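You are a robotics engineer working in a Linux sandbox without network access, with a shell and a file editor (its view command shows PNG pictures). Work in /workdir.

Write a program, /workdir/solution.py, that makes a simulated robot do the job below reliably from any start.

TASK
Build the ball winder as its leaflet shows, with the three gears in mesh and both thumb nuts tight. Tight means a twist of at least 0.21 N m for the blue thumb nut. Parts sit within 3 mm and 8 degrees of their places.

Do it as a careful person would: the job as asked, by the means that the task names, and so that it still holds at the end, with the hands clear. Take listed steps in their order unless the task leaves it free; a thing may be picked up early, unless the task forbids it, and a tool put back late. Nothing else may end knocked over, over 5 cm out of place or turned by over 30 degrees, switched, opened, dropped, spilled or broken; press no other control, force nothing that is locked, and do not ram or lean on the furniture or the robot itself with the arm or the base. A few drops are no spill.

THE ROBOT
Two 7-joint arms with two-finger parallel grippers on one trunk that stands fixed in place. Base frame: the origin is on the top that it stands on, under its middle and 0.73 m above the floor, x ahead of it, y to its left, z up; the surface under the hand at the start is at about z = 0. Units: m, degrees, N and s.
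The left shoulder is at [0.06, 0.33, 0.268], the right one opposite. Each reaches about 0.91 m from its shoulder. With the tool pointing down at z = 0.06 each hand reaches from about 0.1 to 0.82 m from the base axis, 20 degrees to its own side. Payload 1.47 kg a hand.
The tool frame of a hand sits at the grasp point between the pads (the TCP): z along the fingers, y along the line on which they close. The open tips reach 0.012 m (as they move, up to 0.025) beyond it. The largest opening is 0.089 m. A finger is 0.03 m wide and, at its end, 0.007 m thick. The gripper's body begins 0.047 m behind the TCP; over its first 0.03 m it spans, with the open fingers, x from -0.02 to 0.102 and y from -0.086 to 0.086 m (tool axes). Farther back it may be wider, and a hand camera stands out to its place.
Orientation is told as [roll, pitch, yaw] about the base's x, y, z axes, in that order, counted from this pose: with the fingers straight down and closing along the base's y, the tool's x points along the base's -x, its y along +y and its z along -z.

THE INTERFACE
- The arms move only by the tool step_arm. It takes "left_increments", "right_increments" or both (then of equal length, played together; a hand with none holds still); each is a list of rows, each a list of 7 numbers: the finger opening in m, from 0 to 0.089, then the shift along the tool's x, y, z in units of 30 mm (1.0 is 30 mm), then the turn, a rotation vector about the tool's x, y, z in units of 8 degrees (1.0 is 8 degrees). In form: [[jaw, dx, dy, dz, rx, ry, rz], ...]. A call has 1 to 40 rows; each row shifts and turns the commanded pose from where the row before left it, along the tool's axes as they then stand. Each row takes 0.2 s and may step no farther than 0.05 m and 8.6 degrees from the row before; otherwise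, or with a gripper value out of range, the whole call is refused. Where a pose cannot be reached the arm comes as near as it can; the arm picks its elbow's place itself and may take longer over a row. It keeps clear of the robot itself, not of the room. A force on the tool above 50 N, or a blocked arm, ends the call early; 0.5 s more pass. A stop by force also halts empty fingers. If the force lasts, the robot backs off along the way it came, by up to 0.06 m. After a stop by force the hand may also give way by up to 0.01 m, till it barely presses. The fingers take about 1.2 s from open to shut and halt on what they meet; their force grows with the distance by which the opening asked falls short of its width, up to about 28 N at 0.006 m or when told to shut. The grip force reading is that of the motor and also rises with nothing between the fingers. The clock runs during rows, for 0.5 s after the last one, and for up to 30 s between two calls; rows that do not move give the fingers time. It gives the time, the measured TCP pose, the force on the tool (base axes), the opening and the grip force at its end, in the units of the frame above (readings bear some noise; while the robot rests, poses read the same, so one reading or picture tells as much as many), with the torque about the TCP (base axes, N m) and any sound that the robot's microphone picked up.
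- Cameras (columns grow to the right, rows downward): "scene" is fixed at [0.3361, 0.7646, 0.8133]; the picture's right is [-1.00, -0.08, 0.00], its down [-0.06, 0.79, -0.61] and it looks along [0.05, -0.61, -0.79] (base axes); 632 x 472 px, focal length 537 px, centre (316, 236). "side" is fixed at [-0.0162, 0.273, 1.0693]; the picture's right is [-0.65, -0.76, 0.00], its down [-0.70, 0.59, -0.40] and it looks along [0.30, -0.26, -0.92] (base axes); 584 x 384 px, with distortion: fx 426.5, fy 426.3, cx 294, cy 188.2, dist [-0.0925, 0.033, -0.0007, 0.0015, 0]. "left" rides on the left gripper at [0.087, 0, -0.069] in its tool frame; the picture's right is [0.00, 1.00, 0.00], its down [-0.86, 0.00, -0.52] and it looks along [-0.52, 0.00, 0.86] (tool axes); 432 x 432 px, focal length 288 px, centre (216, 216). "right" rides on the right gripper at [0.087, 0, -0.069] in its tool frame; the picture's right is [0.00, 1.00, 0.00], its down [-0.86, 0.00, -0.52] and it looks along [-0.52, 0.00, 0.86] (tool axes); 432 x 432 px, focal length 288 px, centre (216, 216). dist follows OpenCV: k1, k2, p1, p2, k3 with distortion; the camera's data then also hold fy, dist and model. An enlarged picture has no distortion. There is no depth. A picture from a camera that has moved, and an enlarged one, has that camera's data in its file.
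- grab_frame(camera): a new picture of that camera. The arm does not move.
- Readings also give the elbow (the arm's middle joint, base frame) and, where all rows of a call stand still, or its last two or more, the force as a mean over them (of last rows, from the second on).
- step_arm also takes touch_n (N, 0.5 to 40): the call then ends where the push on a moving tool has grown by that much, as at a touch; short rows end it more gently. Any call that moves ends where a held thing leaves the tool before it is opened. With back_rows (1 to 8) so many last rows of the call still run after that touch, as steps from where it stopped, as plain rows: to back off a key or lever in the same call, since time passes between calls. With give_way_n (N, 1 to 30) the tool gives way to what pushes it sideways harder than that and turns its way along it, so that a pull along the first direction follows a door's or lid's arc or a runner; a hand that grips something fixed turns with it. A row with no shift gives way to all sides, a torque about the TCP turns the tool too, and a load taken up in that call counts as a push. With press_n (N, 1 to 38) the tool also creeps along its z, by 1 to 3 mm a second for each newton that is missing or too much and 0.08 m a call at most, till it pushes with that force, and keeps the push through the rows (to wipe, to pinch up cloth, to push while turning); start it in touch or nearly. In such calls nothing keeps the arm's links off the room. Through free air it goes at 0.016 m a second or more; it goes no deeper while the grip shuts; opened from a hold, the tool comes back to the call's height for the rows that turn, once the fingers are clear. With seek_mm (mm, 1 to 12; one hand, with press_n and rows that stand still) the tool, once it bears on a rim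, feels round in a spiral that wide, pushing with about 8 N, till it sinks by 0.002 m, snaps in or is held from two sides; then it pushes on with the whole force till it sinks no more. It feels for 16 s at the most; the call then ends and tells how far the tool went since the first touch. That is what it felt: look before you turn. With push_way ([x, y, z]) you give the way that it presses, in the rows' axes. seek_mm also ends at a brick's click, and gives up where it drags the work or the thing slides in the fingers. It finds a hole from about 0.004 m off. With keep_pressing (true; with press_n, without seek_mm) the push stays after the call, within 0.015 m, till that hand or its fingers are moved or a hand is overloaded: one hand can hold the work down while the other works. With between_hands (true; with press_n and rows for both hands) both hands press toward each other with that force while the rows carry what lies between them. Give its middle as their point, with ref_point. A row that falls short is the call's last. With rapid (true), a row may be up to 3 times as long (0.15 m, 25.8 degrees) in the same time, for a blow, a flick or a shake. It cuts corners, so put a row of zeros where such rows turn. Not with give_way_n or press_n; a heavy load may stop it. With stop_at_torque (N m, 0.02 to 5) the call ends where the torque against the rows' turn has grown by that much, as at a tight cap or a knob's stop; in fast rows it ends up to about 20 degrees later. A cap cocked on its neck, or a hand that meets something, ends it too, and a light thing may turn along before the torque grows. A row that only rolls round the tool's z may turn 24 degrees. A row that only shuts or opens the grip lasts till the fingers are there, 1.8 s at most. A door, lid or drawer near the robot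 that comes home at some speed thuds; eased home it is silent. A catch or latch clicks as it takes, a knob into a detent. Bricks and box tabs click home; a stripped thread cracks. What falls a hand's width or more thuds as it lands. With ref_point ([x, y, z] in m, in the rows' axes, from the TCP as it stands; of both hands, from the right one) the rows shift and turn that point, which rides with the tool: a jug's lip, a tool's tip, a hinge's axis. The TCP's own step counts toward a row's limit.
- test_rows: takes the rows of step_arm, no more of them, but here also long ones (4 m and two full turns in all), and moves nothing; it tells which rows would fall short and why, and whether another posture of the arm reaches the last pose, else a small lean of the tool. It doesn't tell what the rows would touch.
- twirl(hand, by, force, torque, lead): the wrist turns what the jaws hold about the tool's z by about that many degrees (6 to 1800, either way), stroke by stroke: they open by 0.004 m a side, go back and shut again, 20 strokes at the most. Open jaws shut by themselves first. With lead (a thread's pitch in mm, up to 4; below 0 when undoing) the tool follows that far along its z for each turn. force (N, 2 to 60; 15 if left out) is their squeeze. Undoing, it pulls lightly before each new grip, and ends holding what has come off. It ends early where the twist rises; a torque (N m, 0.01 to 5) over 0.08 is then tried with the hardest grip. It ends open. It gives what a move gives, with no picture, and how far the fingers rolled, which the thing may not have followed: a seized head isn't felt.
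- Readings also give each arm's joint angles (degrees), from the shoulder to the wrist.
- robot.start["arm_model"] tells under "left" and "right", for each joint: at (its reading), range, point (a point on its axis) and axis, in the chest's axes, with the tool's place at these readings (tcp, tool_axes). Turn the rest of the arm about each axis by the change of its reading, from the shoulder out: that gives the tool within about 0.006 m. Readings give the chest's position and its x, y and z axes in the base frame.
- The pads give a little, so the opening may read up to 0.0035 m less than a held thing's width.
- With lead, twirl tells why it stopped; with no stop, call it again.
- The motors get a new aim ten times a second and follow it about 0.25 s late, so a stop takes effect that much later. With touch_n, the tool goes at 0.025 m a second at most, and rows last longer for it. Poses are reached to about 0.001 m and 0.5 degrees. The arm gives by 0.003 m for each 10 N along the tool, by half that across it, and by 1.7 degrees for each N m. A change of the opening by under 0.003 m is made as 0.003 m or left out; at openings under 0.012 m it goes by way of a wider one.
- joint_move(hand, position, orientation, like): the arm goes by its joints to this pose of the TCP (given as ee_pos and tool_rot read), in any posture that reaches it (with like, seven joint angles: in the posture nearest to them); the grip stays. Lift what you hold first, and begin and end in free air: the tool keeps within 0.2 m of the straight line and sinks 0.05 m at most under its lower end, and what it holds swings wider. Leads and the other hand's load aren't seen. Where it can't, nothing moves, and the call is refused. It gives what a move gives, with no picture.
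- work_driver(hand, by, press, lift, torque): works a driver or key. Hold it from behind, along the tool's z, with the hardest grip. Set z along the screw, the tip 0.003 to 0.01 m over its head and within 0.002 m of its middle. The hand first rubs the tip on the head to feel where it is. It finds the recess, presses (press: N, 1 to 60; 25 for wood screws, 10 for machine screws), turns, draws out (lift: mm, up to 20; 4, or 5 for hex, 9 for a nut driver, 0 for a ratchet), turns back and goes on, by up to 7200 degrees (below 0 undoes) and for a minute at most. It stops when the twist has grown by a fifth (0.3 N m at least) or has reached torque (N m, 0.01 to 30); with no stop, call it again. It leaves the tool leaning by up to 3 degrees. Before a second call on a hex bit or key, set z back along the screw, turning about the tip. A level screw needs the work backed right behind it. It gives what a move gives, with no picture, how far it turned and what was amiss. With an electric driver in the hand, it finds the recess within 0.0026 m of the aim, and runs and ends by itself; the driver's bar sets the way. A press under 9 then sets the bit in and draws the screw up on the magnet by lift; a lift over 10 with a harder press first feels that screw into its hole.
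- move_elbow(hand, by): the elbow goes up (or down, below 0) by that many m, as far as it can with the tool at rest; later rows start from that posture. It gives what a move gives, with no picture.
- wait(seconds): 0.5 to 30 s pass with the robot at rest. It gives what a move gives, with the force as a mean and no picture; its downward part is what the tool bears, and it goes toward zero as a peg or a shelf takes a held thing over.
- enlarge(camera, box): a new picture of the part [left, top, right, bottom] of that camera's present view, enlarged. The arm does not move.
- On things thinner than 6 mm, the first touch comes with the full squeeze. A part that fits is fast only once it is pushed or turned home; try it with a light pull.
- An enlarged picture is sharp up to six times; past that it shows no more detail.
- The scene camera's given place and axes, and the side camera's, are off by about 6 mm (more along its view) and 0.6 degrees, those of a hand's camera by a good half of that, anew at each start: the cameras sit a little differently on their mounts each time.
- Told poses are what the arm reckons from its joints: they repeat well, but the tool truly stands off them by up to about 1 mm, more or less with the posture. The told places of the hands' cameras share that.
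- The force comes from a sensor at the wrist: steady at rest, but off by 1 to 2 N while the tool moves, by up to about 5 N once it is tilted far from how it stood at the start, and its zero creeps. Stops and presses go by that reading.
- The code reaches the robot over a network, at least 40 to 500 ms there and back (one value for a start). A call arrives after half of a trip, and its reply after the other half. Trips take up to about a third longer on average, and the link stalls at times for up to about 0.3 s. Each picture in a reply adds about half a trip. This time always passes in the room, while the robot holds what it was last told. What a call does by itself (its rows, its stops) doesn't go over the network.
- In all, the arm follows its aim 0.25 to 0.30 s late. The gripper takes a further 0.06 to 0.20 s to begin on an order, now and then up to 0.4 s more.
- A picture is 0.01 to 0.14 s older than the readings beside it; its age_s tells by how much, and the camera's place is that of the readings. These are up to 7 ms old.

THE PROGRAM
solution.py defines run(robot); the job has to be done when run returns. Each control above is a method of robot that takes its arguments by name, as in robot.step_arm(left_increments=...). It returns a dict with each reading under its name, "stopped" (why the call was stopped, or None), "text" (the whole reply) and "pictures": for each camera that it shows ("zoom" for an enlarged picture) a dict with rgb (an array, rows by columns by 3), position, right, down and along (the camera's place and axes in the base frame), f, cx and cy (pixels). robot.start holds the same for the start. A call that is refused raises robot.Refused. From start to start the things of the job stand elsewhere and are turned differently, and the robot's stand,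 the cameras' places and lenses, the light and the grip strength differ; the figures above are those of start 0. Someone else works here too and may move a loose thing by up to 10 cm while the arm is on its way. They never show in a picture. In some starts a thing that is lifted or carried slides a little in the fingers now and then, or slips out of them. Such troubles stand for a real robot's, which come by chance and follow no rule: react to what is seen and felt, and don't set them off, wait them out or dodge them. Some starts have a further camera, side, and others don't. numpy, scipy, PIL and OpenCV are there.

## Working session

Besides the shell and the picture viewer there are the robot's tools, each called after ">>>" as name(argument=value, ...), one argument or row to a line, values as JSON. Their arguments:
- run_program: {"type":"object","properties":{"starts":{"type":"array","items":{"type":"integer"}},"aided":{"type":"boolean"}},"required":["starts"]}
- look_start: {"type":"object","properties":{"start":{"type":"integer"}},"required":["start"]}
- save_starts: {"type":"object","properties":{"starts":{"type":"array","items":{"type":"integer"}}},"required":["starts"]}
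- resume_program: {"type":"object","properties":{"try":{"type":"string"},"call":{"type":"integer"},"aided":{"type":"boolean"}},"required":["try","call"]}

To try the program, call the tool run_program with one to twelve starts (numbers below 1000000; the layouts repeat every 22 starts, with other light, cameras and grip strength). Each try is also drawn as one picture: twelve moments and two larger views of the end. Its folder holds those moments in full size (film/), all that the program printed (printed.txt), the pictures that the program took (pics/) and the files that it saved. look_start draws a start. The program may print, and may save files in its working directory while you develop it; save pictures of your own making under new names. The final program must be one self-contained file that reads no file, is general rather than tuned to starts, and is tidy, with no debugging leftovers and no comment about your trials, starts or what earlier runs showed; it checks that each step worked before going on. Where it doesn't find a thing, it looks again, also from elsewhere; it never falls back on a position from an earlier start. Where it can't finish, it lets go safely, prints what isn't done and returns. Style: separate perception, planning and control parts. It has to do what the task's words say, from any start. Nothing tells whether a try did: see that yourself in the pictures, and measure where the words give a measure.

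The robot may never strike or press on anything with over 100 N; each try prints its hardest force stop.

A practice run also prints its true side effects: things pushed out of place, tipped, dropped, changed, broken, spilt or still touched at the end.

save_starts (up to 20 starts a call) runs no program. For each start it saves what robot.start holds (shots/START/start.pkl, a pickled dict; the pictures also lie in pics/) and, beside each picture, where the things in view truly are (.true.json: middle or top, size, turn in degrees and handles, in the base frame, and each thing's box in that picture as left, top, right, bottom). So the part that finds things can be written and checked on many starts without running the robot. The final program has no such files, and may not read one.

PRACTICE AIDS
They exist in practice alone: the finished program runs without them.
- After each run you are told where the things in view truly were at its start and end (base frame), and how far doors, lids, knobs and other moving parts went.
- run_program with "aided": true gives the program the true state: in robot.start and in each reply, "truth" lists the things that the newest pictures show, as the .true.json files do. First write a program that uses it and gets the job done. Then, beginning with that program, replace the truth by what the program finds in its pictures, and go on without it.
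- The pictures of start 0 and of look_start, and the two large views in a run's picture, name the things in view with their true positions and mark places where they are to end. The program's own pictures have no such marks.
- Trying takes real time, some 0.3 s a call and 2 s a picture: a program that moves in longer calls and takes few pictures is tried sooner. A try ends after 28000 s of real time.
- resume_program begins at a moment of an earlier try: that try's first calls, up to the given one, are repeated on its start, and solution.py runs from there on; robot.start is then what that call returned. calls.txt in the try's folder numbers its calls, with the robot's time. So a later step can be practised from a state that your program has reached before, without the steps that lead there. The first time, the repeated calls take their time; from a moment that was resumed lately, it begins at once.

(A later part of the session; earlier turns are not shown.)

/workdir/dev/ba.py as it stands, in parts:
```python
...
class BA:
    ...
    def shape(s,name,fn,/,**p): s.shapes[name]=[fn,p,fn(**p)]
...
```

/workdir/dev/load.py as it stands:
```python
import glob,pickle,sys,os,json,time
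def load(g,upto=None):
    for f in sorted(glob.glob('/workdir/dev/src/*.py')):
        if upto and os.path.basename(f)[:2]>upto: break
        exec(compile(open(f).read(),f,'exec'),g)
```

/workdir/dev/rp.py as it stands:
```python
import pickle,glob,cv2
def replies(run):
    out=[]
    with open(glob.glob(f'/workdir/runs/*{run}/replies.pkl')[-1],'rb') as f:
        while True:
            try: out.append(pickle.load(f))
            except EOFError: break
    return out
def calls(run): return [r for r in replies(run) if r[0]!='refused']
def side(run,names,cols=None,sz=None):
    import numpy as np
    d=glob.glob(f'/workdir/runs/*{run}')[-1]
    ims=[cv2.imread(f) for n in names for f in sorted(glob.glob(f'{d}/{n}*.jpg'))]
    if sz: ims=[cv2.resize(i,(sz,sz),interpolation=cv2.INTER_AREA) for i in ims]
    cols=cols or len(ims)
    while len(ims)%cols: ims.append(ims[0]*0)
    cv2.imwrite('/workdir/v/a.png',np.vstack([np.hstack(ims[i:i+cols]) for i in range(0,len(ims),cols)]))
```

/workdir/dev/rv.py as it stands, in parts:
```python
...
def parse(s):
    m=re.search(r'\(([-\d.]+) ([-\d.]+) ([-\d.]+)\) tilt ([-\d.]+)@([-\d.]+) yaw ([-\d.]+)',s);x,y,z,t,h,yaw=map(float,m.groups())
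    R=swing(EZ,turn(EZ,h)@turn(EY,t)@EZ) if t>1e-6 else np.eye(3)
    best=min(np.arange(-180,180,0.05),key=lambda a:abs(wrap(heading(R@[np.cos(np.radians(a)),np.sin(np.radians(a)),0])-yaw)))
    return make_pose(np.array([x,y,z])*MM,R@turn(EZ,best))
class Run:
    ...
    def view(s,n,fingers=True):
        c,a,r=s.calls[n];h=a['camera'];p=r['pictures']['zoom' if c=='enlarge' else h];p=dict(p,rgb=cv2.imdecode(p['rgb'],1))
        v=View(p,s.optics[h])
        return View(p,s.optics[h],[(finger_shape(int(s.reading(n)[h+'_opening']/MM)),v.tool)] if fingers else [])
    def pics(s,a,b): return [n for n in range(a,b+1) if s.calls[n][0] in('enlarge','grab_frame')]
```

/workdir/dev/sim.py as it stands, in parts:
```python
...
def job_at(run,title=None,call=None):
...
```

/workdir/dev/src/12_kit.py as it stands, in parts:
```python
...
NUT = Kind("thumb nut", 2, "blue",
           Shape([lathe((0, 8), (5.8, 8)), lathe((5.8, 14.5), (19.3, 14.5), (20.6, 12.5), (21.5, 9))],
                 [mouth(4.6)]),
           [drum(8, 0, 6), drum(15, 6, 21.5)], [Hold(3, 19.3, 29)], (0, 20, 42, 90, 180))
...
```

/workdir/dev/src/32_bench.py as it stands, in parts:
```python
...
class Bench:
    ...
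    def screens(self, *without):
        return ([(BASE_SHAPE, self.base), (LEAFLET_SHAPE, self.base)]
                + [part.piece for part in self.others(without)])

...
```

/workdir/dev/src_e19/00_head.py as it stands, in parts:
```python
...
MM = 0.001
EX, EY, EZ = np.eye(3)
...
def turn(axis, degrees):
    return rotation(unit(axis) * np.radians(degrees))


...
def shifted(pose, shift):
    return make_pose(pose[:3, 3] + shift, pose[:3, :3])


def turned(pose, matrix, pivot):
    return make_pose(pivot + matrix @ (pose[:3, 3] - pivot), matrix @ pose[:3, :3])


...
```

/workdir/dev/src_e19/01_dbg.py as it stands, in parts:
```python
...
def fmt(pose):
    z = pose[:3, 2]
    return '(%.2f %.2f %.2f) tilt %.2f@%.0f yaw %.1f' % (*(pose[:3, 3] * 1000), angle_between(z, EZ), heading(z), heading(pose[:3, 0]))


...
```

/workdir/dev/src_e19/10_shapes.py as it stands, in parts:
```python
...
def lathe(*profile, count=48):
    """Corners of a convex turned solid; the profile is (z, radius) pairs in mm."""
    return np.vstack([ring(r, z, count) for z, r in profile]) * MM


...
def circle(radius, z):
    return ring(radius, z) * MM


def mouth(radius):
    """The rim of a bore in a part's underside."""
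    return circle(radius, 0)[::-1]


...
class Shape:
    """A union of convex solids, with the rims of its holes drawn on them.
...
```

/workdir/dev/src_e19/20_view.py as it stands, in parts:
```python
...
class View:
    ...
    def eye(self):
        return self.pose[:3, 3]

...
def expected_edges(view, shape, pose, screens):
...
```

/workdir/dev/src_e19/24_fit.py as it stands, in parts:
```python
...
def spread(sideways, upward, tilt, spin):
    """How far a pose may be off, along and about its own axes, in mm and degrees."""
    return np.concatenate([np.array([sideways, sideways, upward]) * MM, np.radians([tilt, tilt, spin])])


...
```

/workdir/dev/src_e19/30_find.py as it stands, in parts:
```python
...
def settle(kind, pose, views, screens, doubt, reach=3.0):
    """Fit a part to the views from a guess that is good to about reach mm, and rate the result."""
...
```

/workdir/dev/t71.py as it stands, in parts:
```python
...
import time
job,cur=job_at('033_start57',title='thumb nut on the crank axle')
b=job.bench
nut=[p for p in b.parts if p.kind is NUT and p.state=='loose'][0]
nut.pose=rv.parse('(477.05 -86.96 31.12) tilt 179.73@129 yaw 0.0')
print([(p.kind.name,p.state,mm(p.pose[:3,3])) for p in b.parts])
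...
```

```bash
cd /workdir/dev; cat src/52_clear.py src/54_route.py
```

```text
def tip_reach(opening):
    """How far the fingertips reach beyond the TCP; they swing forward as they close."""
    sideways = 0.0355 - (0.0887 - opening) / 2
    return 0.012 + np.sqrt(0.055 ** 2 - sideways ** 2) - 0.042


def finger_solids(opening):
    """Pad, pad holder and linkage of both fingers, in the tool frame."""
    y, z = opening / 2 / MM, tip_reach(opening) / MM
    linkage = [(y + 3, z - 42), (y + 16, z - 42), (y + 52, z - 66), (y + 44, z - 84), (y + 8, -52)]
    finger = [box((-16, 16), (y, y + 6.5), (z - 40, z)),
              box((-10, 10), (y + 6.5, y + 13.5), (z - 48, z - 8)),
              np.array([(x, *corner) for corner in linkage for x in (-14, 14)]) * MM]
    return finger + [solid * [1, -1, 1] for solid in finger]


HAND_BODY = [
    np.vstack([box((-25, 25), (-52, 52), (-48, -47)), box((-38, 38), (-50, 50), (-153, -152))]),
    lathe((-200, 42), (-153, 42), count=12),
    box((-12, 12), (-53, 53), (-178, -153)),
    box((-57, -30), (-18, 18), (-121, -79)),
    np.array([(x, y, z) for y in (-14, 14)
              for x, z in ((74, -75), (96, -62), (110, -85), (88, -99))]) * MM,
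    np.array([(x, y, z) for y in (-6, 6)
              for x, z in ((34, -128), (34, -114), (80, -84), (86, -97))]) * MM]


def surface_points(solids, spacing):
    """Points that cover the faces of convex solids about this densely, corners included."""
    points = []
    for solid in solids:
        for a, b, c in solid[ConvexHull(solid).simplices]:
            n = int(max(distance(a, b), distance(a, c), distance(b, c)) / (0.6 * spacing)) + 1
            i, j = np.nonzero(np.add.outer(np.arange(n + 1), np.arange(n + 1)) <= n)
            points.append(a + np.outer(i / n, b - a) + np.outer(j / n, c - a))
    corners = [solid for solid in solids if len(solid) <= 16]
    return np.vstack([thinned(np.vstack(points), spacing)] + corners)


def thinned(points, spacing):
    return points[np.unique(np.round(points / spacing).astype(int), axis=0, return_index=True)[1]]


class Cloud:
    """Points on something that moves with the tool: fine for close work, coarse for travel."""
    COARSE = 16 * MM

    def __init__(self, fine):
        self.fine, self.coarse = fine, thinned(fine, self.COARSE)


@functools.cache
def body_points():
    return surface_points(HAND_BODY, 6 * MM)


@functools.cache
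def hand_cloud(opening_mm):
    return Cloud(np.vstack([surface_points(finger_solids(opening_mm * MM), 3 * MM), body_points()]))


@functools.cache
def finger_shape(opening_mm):
    palm = box((-27, 27), (-52, 52), (-60, -45))
    return Shape(finger_solids(opening_mm * MM) + [palm], spacing=20 * MM)


@functools.cache
def ball_shape(radius_mm):
    angles = np.radians([-75, -45, -15, 15, 45, 75])
    profile = zip(1.04 * radius_mm * np.sin(angles), 1.08 * radius_mm * np.cos(angles))
    return Shape([lathe(*profile, count=10)], spacing=50 * MM)


class Obstacles:
    """Boxes, cylinders and balls, for signed distances."""

    def __init__(self, blocks):
        self.blocks = list(blocks)
        to_local = np.array([inverse(b.pose) for b in self.blocks], np.float32)
        self.axes, self.offsets = to_local[:, :3, :3], to_local[:, :3, 3]
        self.halves = np.array([b.half for b in self.blocks], np.float32)
        self.round = np.array([b.round for b in self.blocks])
        self.padding = np.array([b.padding for b in self.blocks], np.float32)

    def distances(self, points, which=slice(None)):
        """Distance from each point (rows) to each block (columns)."""
        axes, is_round = self.axes[which], self.round[which]
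        local = points.astype(np.float32) @ axes.reshape(-1, 3).T + self.offsets[which].ravel()
        x, y, z = (np.abs(local[:, i::3]) for i in range(3))
        half = self.halves[which]
        x = np.where(is_round, np.sqrt(x * x + y * y), x) - half[:, 0]
        y = np.where(is_round, -1, y - half[:, 1])
        z = z - half[:, 2]
        outside = np.sqrt(np.maximum(x, 0) ** 2 + np.maximum(y, 0) ** 2 + np.maximum(z, 0) ** 2)
        return outside + np.minimum(np.maximum(np.maximum(x, y), z), 0) - self.padding[which]

    def clearance(self, cloud, poses, enough=20 * MM):
        """The least gap between the blocks and a cloud at any of the poses, up to enough."""
        poses = np.reshape(poses, (-1, 4, 4))
        centre = cloud.coarse.mean(0)
        size = np.linalg.norm(cloud.coarse - centre, axis=1).max()
        slack = enough + 1.5 * Cloud.COARSE
        near = self.distances(poses[:, :3, :3] @ centre + poses[:, :3, 3]) < size + slack
        least = enough
        for pose, candidates in zip(poses, near):
            which = np.flatnonzero(candidates)
            if len(which):
                which = which[self.distances(apply(pose, cloud.coarse), which).min(0) < slack]
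            if len(which):
                least = min(least, self.distances(apply(pose, cloud.fine), which).min())
            if least < 0:
                break
        return float(least)


CENTRE_POLE = ((-250, 70), (-45, 45), (0, 900))
COLUMN = ((69, 18), (60, 270))                      # radii and heights of what each arm stands on
COLUMN_GUARD = ((86, 115), (80, 140), (74, 270))    # the robot keeps its hands outside these


class Space:
    """Where one arm may go, with the other arm standing as it does.

    Its things have their true sizes; its obstacles add the room that the robot leaves round itself.
    """
    TRAVEL_GAP = 14 * MM
    LINK_GAP = 12 * MM
    MOST_BEND = 159         # of the elbow

    def __init__(self, arm, blocks, other_arm, other_joints, barred=(), leeway=0.0):
        def with_robot(column, room):
            others = [Block(make_pose(centre), (0, 0, 0), False, radius + room)
                      for centre, radius in zip(other_arm.balls(other_joints)[0], BALL_RADII)]
            columns = [drum(r, 0, top, *a.shoulder[:2] / MM) for a in (other_arm, arm) for r, top in column]
            everything = Obstacles([*blocks, slab(*CENTRE_POLE), *others, *columns])
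            everything.padding -= leeway
            return everything

        self.arm, self.barred = arm, barred
        self.things, self.obstacles = with_robot(COLUMN, 8 * MM), with_robot(COLUMN_GUARD, 19 * MM)

    def bars(self, tool):
        """Whether the tool has come to grief at much the same pose."""
        return any(distance(tool[:3, 3], pose[:3, 3]) < 12 * MM
                   and np.linalg.norm(tool[:3, :3] - pose[:3, :3]) < 0.5 for pose in self.barred)

    def link_gaps(self, joints, cloud=None):
        """The least gap of the arm's links to anything, its own hand and load too, for many postures."""
        balls = self.arm.balls(joints)
        links = BALL_LINKS < 6
        gaps = self.things.distances(balls[:, links].reshape(-1, 3))
        gaps = gaps.reshape(len(balls), links.sum(), -1) - BALL_RADII[links, None]
        gaps[:, BALL_LINKS[links] < 2, -len(COLUMN):] = 1
        i, j = BALL_PAIRS
        own = np.linalg.norm(balls[:, i] - balls[:, j], axis=2) - BALL_RADII[i] - BALL_RADII[j]
        least = np.minimum(gaps.min((1, 2)), own.min(1) + 8 * MM)
        if cloud is not None:
            upper, tools = BALL_LINKS < 3, self.arm.tools(joints)
            centres = (balls[:, upper] - tools[:, None, :3, 3]) @ tools[:, :3, :3]
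            spans = cdist(centres.reshape(-1, 3), cloud.coarse).min(1).reshape(len(balls), -1)
            least = np.minimum(least, (spans - BALL_RADII[upper]).min(1) - 8 * MM)
        return least

    def postures(self, tool, near=None, step=2.0):
        """Clear postures for a tool pose with their costs, the most comfortable first."""
        joints = self.arm.postures(tool, step)
        joints = joints[joints[:, 3] < self.MOST_BEND]
        if len(joints) == 0:
            return joints, np.zeros(0)
        gaps = self.link_gaps(joints)
        joints, gaps = joints[gaps > self.LINK_GAP], gaps[gaps > self.LINK_GAP]
        elbows = self.arm.links(joints)[1]
        cost = (np.maximum(0, 1 - self.arm.slack(joints) / 22) ** 2 * 3
                + np.maximum(0, 1 - gaps / (50 * MM)) ** 2 * 3
                + np.maximum(0, 1 - np.abs(joints[:, 5]) / 25) ** 2
                + np.maximum(0, 1 - joints[:, 3] / 50) ** 2 * 3
                + np.maximum(0, (joints[:, 3] - 146) / 7) ** 2
                + np.maximum(0, (np.abs(joints[:, 4]) - 75) / 35) ** 2
                + np.maximum(0, 0.5 - elbows[:, 2]) * 2
                + (joints[:, 2] / 150) ** 2 + (joints[:, 4] / 150) ** 2)
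        if near is not None:
            cost = cost + np.linalg.norm(joints - near, axis=1) / 150
        order = np.argsort(cost)
        return joints[order], cost[order]

    def follow(self, joints, tools, cloud=None, checked=0):
        """Postures that carry on smoothly from these joints through the poses, or None."""
        path = [joints]
        for tool in tools:
            options = self.arm.postures(tool, step=1.0)
            if len(options) == 0:
                return None
            change = np.linalg.norm(options - path[-1], axis=1)
            if change.min() > 60:
                return None
            path.append(options[change.argmin()])
        path = np.array(path[checked:])
        if self.link_gaps(path, cloud).min() < self.LINK_GAP or self.arm.slack(path).min() < 4:
            return None
        return path

    def sight_gap(self, joints, eye, target, size):
        """By how much the view of a thing of this radius misses everything else."""
        shares = np.linspace(0.1, 1 - size / distance(eye, target), 16)
        points = eye + shares[:, None] * (target - eye)
        links = BALL_LINKS < 5
        own = np.linalg.norm(points[:, None] - self.arm.balls(joints)[0, links], axis=2) - BALL_RADII[links]
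        gaps = np.minimum(self.things.distances(points).min(1), own.min(1))
        return float((gaps - size * shares).min())

    def passable(self, start, end, cloud, gap, link_gap):
        count = int(np.abs(end - start).max() / 2.5) + 2
        joints = start + np.linspace(0, 1, count)[:, None] * (end - start)
        return (self.link_gaps(joints, cloud).min() >= link_gap
                and self.obstacles.clearance(cloud, self.arm.tools(joints), gap) >= gap)

    def route(self, start, end, cloud, tries=400):
        """Postures to pass through, joint by joint in straight lines, or None."""
        if self.obstacles.clearance(cloud, self.arm.tools(start)) < 0:
            free = self._way_out(start, cloud)
            rest = free is not None and self.route(free, end, cloud, tries)
            return [free] + rest if rest else None
        ends = np.array([start, end])
        gap = min(self.TRAVEL_GAP, 0.8 * self.obstacles.clearance(cloud, self.arm.tools(ends)))
        link_gap = min(self.LINK_GAP, self.link_gaps(ends, cloud).min() - 2 * MM)
        if gap < 0:
            return None

        def passable(a, b):
            return self.passable(a, b, cloud, gap, link_gap)

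        if passable(start, end):
            return [end]
        for rise in (0.04, 0.08, 0.13, 0.2):
            raised = [self.follow(q, [shifted(self.arm.tools(q)[0], rise * k * EZ) for k in (0.5, 1)])
                      for q in ends]
            if raised[0] is not None and raised[1] is not None:
                path = [start, raised[0][-1], raised[1][-1], end]
                if all(passable(a, b) for a, b in zip(path, path[1:])):
                    return self._shortened(path, passable)
        path = self._grow_trees(start, end, passable, tries)
        return path and self._shortened(path, passable)

    def _way_out(self, joints, cloud):
        """The nearest posture with some room round the hand, for a hand that starts without."""
        for reach, way in itertools.product((0.02, 0.04, 0.07), (EZ, EY, -EY, EX, -EX)):
            path = self.follow(joints, [shifted(self.arm.tools(joints)[0], reach * way)], checked=1)
            if path is not None and self.obstacles.clearance(cloud, self.arm.tools(path[-1])) > 8 * MM:
                return path[-1]
        return None

    def _grow_trees(self, start, end, passable, tries):
        random = np.random.default_rng(0)
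        trees = [[(start, None)], [(end, None)]]

        def extend(tree, goal, reach):
            node = min(tree, key=lambda n: distance(n[0], goal))
            step = goal - node[0]
            joints = node[0] + step * min(1, reach / max(np.linalg.norm(step), 1e-9))
            if passable(node[0], joints):
                tree.append((joints, node))
                return tree[-1]
            return None

        def branch(node):
            return [] if node is None else [node[0]] + branch(node[1])

        for attempt in range(tries):
            blend = start + random.random() * (end - start)
            goal = blend + random.normal(0, 20 + attempt / 8, 7)
            goal = np.clip(goal, self.arm.limits[:, 0] + 5, self.arm.limits[:, 1] - 5)
            side = attempt % 2
            grown = extend(trees[side], goal, 45)
            met = grown and extend(trees[1 - side], grown[0], 1e6)
            if met:
                path = branch(grown)[::-1] + branch(met)[1:]
                return path[::-1] if side else path
        return None

    @staticmethod
    def _shortened(path, passable):
        short, i = [], 0
        while i < len(path) - 1:
            i = next((j for j in range(len(path) - 1, i + 1, -1) if passable(path[i], path[j])), i + 1)
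            short.append(path[i])
        return short
```

```bash
cd /workdir/dev; cat t64.py; cat > t73.py <<'E'
from sim import *
R=rv.Run('033_start45')
job,cur=job_at('033_start45',call=660);b=job.bench
ns=R.pics(677,686);print(ns)
views=[R.view(n) for n in ns]
pose=rv.parse('(284.21 -36.41 27.18) tilt 0.06@148 yaw 0.0')
scr=b.screens()
up=settle(NUT,pose,views,scr,spread(1,1,2,2),1)
tw=up.pose @ turned(np.eye(4), turn(EX, 180), NUT.shape.middle)
dn=settle(NUT,tw,views,scr,spread(4,4,8,10),5)
dn2=settle(NUT,shifted(tw,2*MM*EZ),views,scr,spread(1,1,2,2),1)
for s in (up,dn,dn2): print(fmt(s.pose),s.score,s.support)
ims=[]
for s in (up,dn2):
  row=[]
  for v in views:
    im=cv2.resize(v.rgb[...,::-1],(432,432)).copy();e=expected_edges(v,NUT.shape,s.pose,[])
    for p in e.pixels: cv2.circle(im,tuple((p*432/v.size[0]).round().astype(int).tolist()),1,(255,0,255),-1)
    row.append(im)
  ims.append(np.hstack(row))
cv2.imwrite('m.png',np.vstack(ims))
E
python3 t73.py; grep -h -A12 "===== thumb nut" ../runs/03[013]_*/notes.txt | grep -c left; for f in ../runs/03[013]_*/notes.txt ../runs/02[6-9]_*/notes.txt; do grep -B1 -m40 "twirl" $f | grep left; done | awk '{print $5}' | tr -d ')' | sort -n | tr '\n' ' '
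```

```text
from sim import *
import sys
def flipped(kind,pose):
    return pose@turned(np.eye(4),turn(EX,180),kind.shape.middle)
for run in sys.argv[1:]:
    R=rv.Run(run);seen=set()
    for l in R.notes:
        m=re.match(r'#(\d+) study ([a-z ]*?) (\d) score ([\d.]+).*-> (\(.*)',l)
        if not m or float(m[4])<0.3: continue
        n=int(m[1]);kind=KN[m[2]];p=rv.parse(m[5])
        key=(m[2],*np.round(p[:2,3]/0.01))
        if key in seen: continue
        seen.add(key)
        views=[R.view(k) for k in R.pics(n-25,n)[-int(m[3]):]]
        sc=[(BASE_SHAPE,views[0].optics.base)]
        t=time.time()
        a=settle_turned(kind,p,views,sc,spread(4,4,8,10),3)
        b=settle_turned(kind,flipped(kind,a.pose),views,sc,spread(4,4,8,10),5)
        low=lambda s:(apply(s.pose,kind.shape.corners)[:,2].min())*1000
        print(run,n,'%-14s'%kind.name,'tilt %3.0f'%angle_between(a.pose[:3,2],EZ),'as is %.2f/%.2f low %.1f'%(a.score,a.support,low(a)),' flipped %.2f/%.2f low %.1f'%(b.score,b.support,low(b)),'%.1fs'%(time.time()-t),flush=True)
[679, 683, 686]
(284.16 -36.41 26.22) tilt 0.14@92 yaw -0.00 0.6985071934111492 0.7128825628157585
(284.11 -36.32 51.16) tilt 179.80@-69 yaw 0.00 0.6654033615912684 0.6469263683856827
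(284.21 -36.26 50.94) tilt 179.48@-144 yaw -0.00 0.6630665651935714 0.6436847889267169
43
5.88 5.97 5.97 6.01 6.20 6.21 6.21 6.23 6.25 6.28 6.29 6.33 6.34 6.34 6.35 6.36 6.45 6.45 6.45 6.46 6.46 6.47 6.51 6.52 6.55 6.56 6.56 6.59 6.60 6.60 6.63 6.64 6.66 6.69 6.72 6.73 6.75 6.75 6.76 6.79 6.79 6.82 6.83 6.84 6.89 6.89 6.89 6.95 6.97 6.98 7.01 7.03 7.03 7.06 7.11 7.11 7.15 7.16 7.20 7.23 7.24 7.28 7.31 8.78 9.05 
```

View /workdir/dev/m.png

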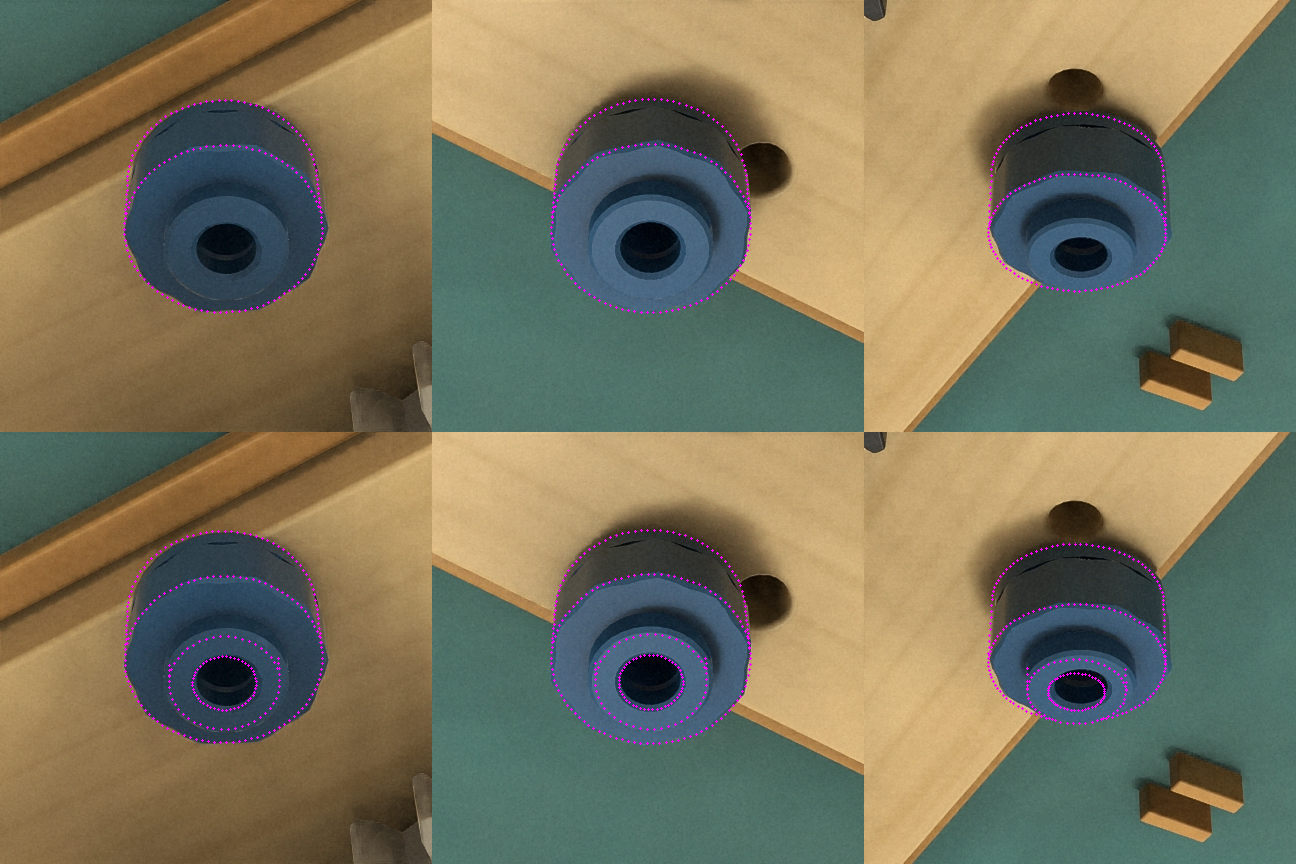

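```bash
cd /workdir/dev; cat > t74.py <<'E'
from sim import *
import dataclasses
cases=[('033_start45',677,686,'(284.21 -36.26 50.94) tilt 179.48@-144 yaw -0.00'),('033_start45',746,757,'(407.07 -101.47 51.38) tilt 179.10@30 yaw 0.0'),('033_start57',544,554,'(477.05 -86.96 31.12) tilt 179.73@129 yaw 0.0')]
data=[]
for run,a,b_,p in cases:
    R=rv.Run(run);data.append(([R.view(n) for n in R.pics(a,b_)],rv.parse(p)))
for r,bore,h,rk in [(8,4.6,5.8,14.5),(8.6,4.6,5.8,14.5),(8.8,4.6,5.8,14.5),(9,4.6,5.8,14.5),(9.2,4.6,5.8,14.5),(9,4.4,5.8,14.5),(9,4.5,5.8,14.5),(9,4.8,5.8,14.5),(9,4.5,6,14.5),(9,4.5,6.3,14.5),(9,4.5,5.5,14.5),(9,4.5,6,14.7),(9,4.5,6,14.85)]:
    sh=Shape([lathe((0, r), (h, r)), lathe((h, rk), (19.3, rk), (20.6, 12.5), (21.5, 9))],[mouth(bore)])
    k=dataclasses.replace(NUT,shape=sh,body=sh)
    out=[settle(k,p,v,[],spread(1,1,2,2),1) for v,p in data]
    print(r,bore,h,rk,' '.join('%.3f/%.3f z%.1f'%(s.score,s.support,s.pose[2,3]*1000) for s in out))
E
python3 t74.py
```

```text
8 4.6 5.8 14.5 0.663/0.643 z51.1 0.683/0.639 z51.5 0.789/0.653 z31.2
8.6 4.6 5.8 14.5 0.663/0.645 z50.8 0.687/0.646 z51.1 0.797/0.665 z30.5
8.8 4.6 5.8 14.5 0.659/0.639 z50.8 0.682/0.638 z51.1 0.785/0.645 z30.6
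9 4.6 5.8 14.5 0.651/0.625 z50.8 0.690/0.651 z51.1 0.776/0.631 z30.6
9.2 4.6 5.8 14.5 0.648/0.620 z50.8 0.687/0.647 z51.1 0.769/0.622 z30.5
9 4.4 5.8 14.5 0.649/0.623 z50.6 0.684/0.640 z51.0 0.770/0.623 z30.4
9 4.5 5.8 14.5 0.650/0.623 z50.7 0.685/0.643 z51.0 0.773/0.627 z30.5
9 4.8 5.8 14.5 0.657/0.636 z50.8 0.696/0.662 z51.1 0.783/0.644 z30.7
9 4.5 6 14.5 0.649/0.618 z51.0 0.687/0.642 z51.4 0.770/0.620 z30.8
9 4.5 6.3 14.5 0.645/0.605 z51.6 0.684/0.632 z51.9 0.763/0.613 z31.4
9 4.5 5.5 14.5 0.646/0.625 z50.2 0.680/0.641 z50.6 0.765/0.625 z29.9
9 4.5 6 14.7 0.634/0.624 z49.8 0.658/0.629 z49.9 0.760/0.629 z29.9
9 4.5 6 14.85 0.617/0.624 z49.0 0.637/0.628 z48.7 0.727/0.602 z29.2
```

```bash
cd /workdir/dev; sed -n '1,266p' src/20_view.py
```

```text
# =============================================================================
# PERCEPTION
# =============================================================================

CAMERA_IN_TOOL = make_pose([0.087, 0, -0.069],
                           np.array([[0, 1, 0], unit([-0.8556, 0, -0.5177]),
                                     unit([-0.5177, 0, 0.8556])]).T)
TINTS = np.array([[1, -1, 0], [0, -0.8, 0.8], [0.053, 0.053, 0.053]], np.float32)
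EDGE_COLOURS = np.array([[0.2, 0.35, 0.15], [0.9, -0.9, 0], [0.4, 0.4, -0.8]], np.float32)


def tints(rgb):
    """Colours as two ratios, which hardly depend on the light, and a weakly weighted brightness."""
    return np.log(np.asarray(rgb, np.float32) + 8) @ TINTS.T


@functools.cache
def colour_odds(material):
    """How likely the material is to show each colour of a 64 x 64 x 64 table."""
    scatter, *shades = MATERIALS[material]
    shades = tints(shades)
    colours = tints(np.indices((64, 64, 64)).reshape(3, -1).T * 4 + 1.5)
    misses = []
    for start, run in zip(shades, np.diff(shades, axis=0)):
        share = np.clip((colours - start) @ run / (run @ run), 0, 1)
        misses.append(((colours - start - share[:, None] * run) ** 2).sum(1))
    volume = scatter ** 2 * (distance(shades[0], shades[-1]) + 2.7 * scatter)
    return (1 + np.min(misses, axis=0) / (2 * scatter) ** 2) ** -3 / volume


@functools.cache
def likeness_table(material):
    """From 0 to 1: how much each colour speaks for the material, before each of the BACKDROPS."""
    own = colour_odds(material) + 0.09 * colour_odds("steel") * (material in GLOSSY)
    others = np.max([colour_odds(m) for m in MATERIALS if m != material and m not in BACKDROPS[-1]], axis=0)
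    rivals = [0.12 * others + sum(colour_odds(m) for m in grounds if m != material) for grounds in BACKDROPS]
    return np.array([own / (own + rival) for rival in rivals], np.float32)


@dataclass
class Optics:
    """How one camera differs from its data sheet, and the base's pose once that is known."""
    mount_error: np.ndarray = field(default_factory=lambda: np.eye(4))
    gains: np.ndarray = field(default_factory=lambda: np.ones(3))
    base: np.ndarray = None

    def balance_on_mat(self, views):
        """Set the colour gains so that the mat shows its usual tint."""
        pixels = np.vstack([view.rgb[(view.backdrop == 0) & ~view.hidden][::7] for view in views])
        cast = np.median(tints(pixels), 0) - tints(MATERIALS["mat"][2])
        self.gains = np.exp(np.linalg.solve(TINTS, -cast * [1, 1, 0]))


class View:
    """A picture together with the pose of the camera that took it.

    The screens are (shape, pose) pairs of things that stand in the camera's way.
    """

    def __init__(self, picture, optics, screens=()):
        self.picture, self.optics = picture, optics
        self.rgb = picture["rgb"]
        self.f = picture["f"]
        self.centre = np.array([picture["cx"], picture["cy"]]) - 0.5
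        self.size = np.array(self.rgb.shape[1::-1])
        axes = np.array([picture["right"], picture["down"], picture["along"]], float).T
        self.told = make_pose(picture["position"], Rotation.from_matrix(axes).as_matrix())
        self.pose = self.told @ optics.mount_error
        self.screens = [screen for screen in screens if self.may_show(*screen)]
        self._smoothed, self._likeness = {}, {}

    def renewed(self):
        """The same picture under the camera's latest calibration."""
        return View(self.picture, self.optics, self.screens)

    def may_show(self, shape, pose):
        sight = apply(pose, shape.middle) - self.eye
        half_field = angle_between(*self.rays([(0, 0), self.size])) / 2
        size = np.degrees(np.arcsin(min(1, shape.reach / np.linalg.norm(sight))))
        return size == 90 or angle_between(sight, self.rays(self.size / 2)) < half_field + size + 2

    @property
    def eye(self):
        return self.pose[:3, 3]

    @property
    def tool(self):
        return self.told @ inverse(CAMERA_IN_TOOL)

    def project(self, points):
        local = (np.asarray(points) - self.eye) @ self.pose[:3, :3]
        return self.centre + self.f * local[..., :2] / np.maximum(local[..., 2:], 1e-3)

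    def rays(self, pixels):
        flat = (np.asarray(pixels, float) - self.centre) / self.f
        return unit(np.concatenate([flat, np.ones_like(flat[..., :1])], -1) @ self.pose[:3, :3].T)

    def on_level(self, pixels, z):
        rays = self.rays(pixels)
        return self.eye + rays * (z - self.eye[2]) / np.minimum(rays[..., 2:], -1e-3)

    def inside(self, pixels, border=2):
        return ((pixels >= border) & (pixels <= self.size - 1 - border)).all(-1)

    def scale(self, point):
        """Pixels per metre at a point."""
        return self.f / max((point - self.eye) @ self.pose[:3, 2], 1e-3)

    def smoothed(self, sigma):
        """The picture as brightness and two colour differences, blurred."""
        if sigma not in self._smoothed:
            opponent = self.rgb.astype(np.float32) @ EDGE_COLOURS.T
            self._smoothed[sigma] = cv2.GaussianBlur(opponent, (0, 0), sigma)
        return self._smoothed[sigma]

    def likeness(self, material):
        if material not in self._likeness:
            self._likeness = {material: likeness_table(material).ravel()[self.colour_numbers]}
        return self._likeness[material]

    def colour_numbers(self):
        """Each pixel's place in a likeness table."""
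        soft = cv2.GaussianBlur(self.rgb, (0, 0), 0.8)
        balanced = np.clip(np.where(soft > 250, soft, (soft + 8.0) * self.optics.gains - 8), 0, 255)
        return np.dstack([self.backdrop, balanced // 4]).astype(np.int32) @ 64 ** np.arange(3, -1, -1, np.int32)

    def backdrop(self):
        """For each pixel, which of the BACKDROPS it shows where no part stands."""
        labels = np.full(self.rgb.shape[:2], len(BACKDROPS) - 1, np.uint8)
        if self.optics.base is not None:
            pixels = np.indices(labels.shape)[::-1].transpose(1, 2, 0)
            off_mat = beyond(MAT_AREA, self.optics.base, self.on_level(pixels, MAT_LEVEL))
            labels[off_mat < -2 * MM], labels[off_mat > 6 * MM] = 0, 1
            labels[self.mask([(BASE_SHAPE, self.optics.base)], MM)] = len(BACKDROPS) - 1
        return labels

    def mask(self, things, grow=0.0, above=-1.0):
        """The silhouette, grown by some metres, of what reaches above a level of some (shape, pose) pairs."""
        mask = np.zeros(self.rgb.shape[:2], np.uint8)
        for shape, pose in things:
            if not self.may_show(shape, pose):
                continue
            rim = int(round(2 * grow * min(self.scale(apply(pose, shape.middle)), 25 * self.f)))
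            for solid in shape.solids:
                corners = apply(pose, solid)
                if corners[:, 2].max() > above and ((corners - self.eye) @ self.pose[:3, 2]).min() > 3 * MM:
                    paint_hull(mask, self.project(corners), rim)
        return mask > 0

    def free(self, screens, ground, grow=0.0):
        """The pixels in which nothing known can hide a thing that lies at a ground level."""
        return ~(self.hidden | self.mask(screens, grow, ground + 5 * MM))

    def hidden(self):
        return self.mask(self.screens, 2.5 * MM)


def paint_hull(mask, pixels, rim=0):
    hull = cv2.convexHull((np.clip(pixels, -5e4, 5e4) * 8).round().astype(np.int32))
    cv2.fillConvexPoly(mask, hull, 1, shift=3)
    if rim > 1:
        cv2.polylines(mask, [hull], True, 1, rim, shift=3)


def sample(image, pixels):
    pixels = pixels.astype(np.float32)
    return cv2.remap(image, pixels[..., 0], pixels[..., 1], cv2.INTER_LINEAR,
                     borderMode=cv2.BORDER_REPLICATE)


@dataclass
class Edges:
    """The edges of a shape that one view should show."""
    index: np.ndarray      # which of the shape's edge samples
    points: np.ndarray
    pixels: np.ndarray
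    normals: np.ndarray    # across the edge in the picture; outward on the outline
    outline: np.ndarray
    weights: np.ndarray    # length in pixels that each sample stands for
    plain: np.ndarray      # false on mirrors


def screens_before(view, shape, pose, screens, margin=0.0):
    """Those of the view's own screens, and of the given ones, that may hide some of a shape."""
    middle = apply(pose, shape.middle)
    return [(other, place) for other, place in (*view.screens, *screens)
            if other.may_hide(*apply(inverse(place), [view.eye, middle]), shape.reach + margin)]


def expected_edges(view, shape, pose, screens):
    index, outline = shape.visible_edges(apply(inverse(pose), view.eye))
    points = apply(pose, shape.points[index])
    pixels = view.project(points)
    keep = view.inside(pixels, 3)
    for other, place in screens:
        local = inverse(place)
        keep[keep] = ~other.crossings(apply(local, view.eye), apply(local, points[keep]), 0.25 * MM)[0]
    index, outline, points, pixels = index[keep], outline[keep], points[keep], pixels[keep]
    steps = (shape.tangents[index] * shape.lengths[index, None]) @ pose[:3, :3].T
    along = view.project(points + steps) - pixels
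    normals = unit(along[:, ::-1] * [1, -1])
    outward = (shape.left[index] + shape.right[index]) @ pose[:3, :3].T
    flip = ((view.project(points + 0.1 * MM * outward) - pixels) * normals).sum(1) < 0
    normals[flip] *= -1
    return Edges(index, points, pixels, normals, outline, np.linalg.norm(along, axis=1), shape.plain[index])


def edge_profiles(view, edges, reach):
    """Look across each expected edge, up to reach pixels away.

    Returns the offsets and pixels looked at, the contrast at each, and how strong an edge peaks there.
    """
    step = 1.0 if reach > 5 else 0.5
    offsets = np.arange(-reach - 2 * step, reach + 2.1 * step, step)
    line = edges.pixels[:, None] + offsets[:, None] * edges.normals[:, None]
    side = (edges.normals[:, ::-1] * [1, -1])[:, None]
    image = view.smoothed(1.5 if reach > 5 else 0.9)
    before, after = sample(image, line - 1.2 * side), sample(image, line + 1.2 * side)
    colours = (before + after) / 2
    gain = np.sqrt(60 / (colours[:, 1:-1, 0] + 25))
    across = np.linalg.norm(colours[:, 2:] - colours[:, :-2], axis=2) / (2 * step) * gain
    lengthways = np.linalg.norm(after - before, axis=2)[:, 1:-1] / 2.4 * gain
    peaks = (across[:, 1:-1] >= across[:, :-2]) & (across[:, 1:-1] > across[:, 2:])
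    return offsets[2:-2], line[:, 2:-2], across, np.maximum(across - 1.5 * lengthways, 0)[:, 1:-1] * peaks


def edge_quality(strength):
    return strength ** 2 / (strength ** 2 + 4.0)


def find_edges(view, edges, reach, colour=None):
    """Look across each expected edge for the real one, up to reach pixels away.

    With a colour, only the outline counts: where that material ends or, for the mat, begins.
    Returns the offsets in pixels and a confidence from 0 to 1.
    """
    offsets, line, across, strength = edge_profiles(view, edges, reach)
    step, quality = offsets[1] - offsets[0], edge_quality(strength)
    merit = quality * (1 + strength) ** 0.3 * np.exp(-0.5 * (offsets / (0.6 * reach)) ** 2)
    if colour:
        inside = (sample(view.likeness(colour), line) - 0.5) * (-1 if colour == "mat" else 1)
        gain = np.cumsum(inside, axis=1) * step
        quality *= edges.outline[:, None] * np.exp((gain - gain.max(1, keepdims=True)) / 2.5)
        merit = quality * (1 + strength) ** 0.3
    best = merit.argmax(1)
    rows = np.arange(len(best))
    low, peak, high = (across[rows, best + k] for k in range(3))
    fraction = np.clip(0.5 * (low - high) / np.minimum(low - 2 * peak + high, -1e-6), -0.5, 0.5)
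    return offsets[best] + fraction * step, quality[rows, best]


def edge_gradients(view, edges):
    """How each edge sample moves across its edge, in pixels, as its point moves."""
    local = (edges.points - view.eye) @ view.pose[:3, :3]
    slope = -(edges.normals * local[:, :2]).sum(1) / local[:, 2]
    return (np.column_stack([edges.normals, slope]) * view.f / local[:, 2:]) @ view.pose[:3, :3].T


def edge_weights(edges, offsets, confidence, reach):
    agreement = 1 / (1 + (offsets / (0.35 * reach)) ** 2)
    return confidence * agreement * np.minimum(edges.weights, 12) / 12 * np.where(edges.outline, 1, 0.6)
```

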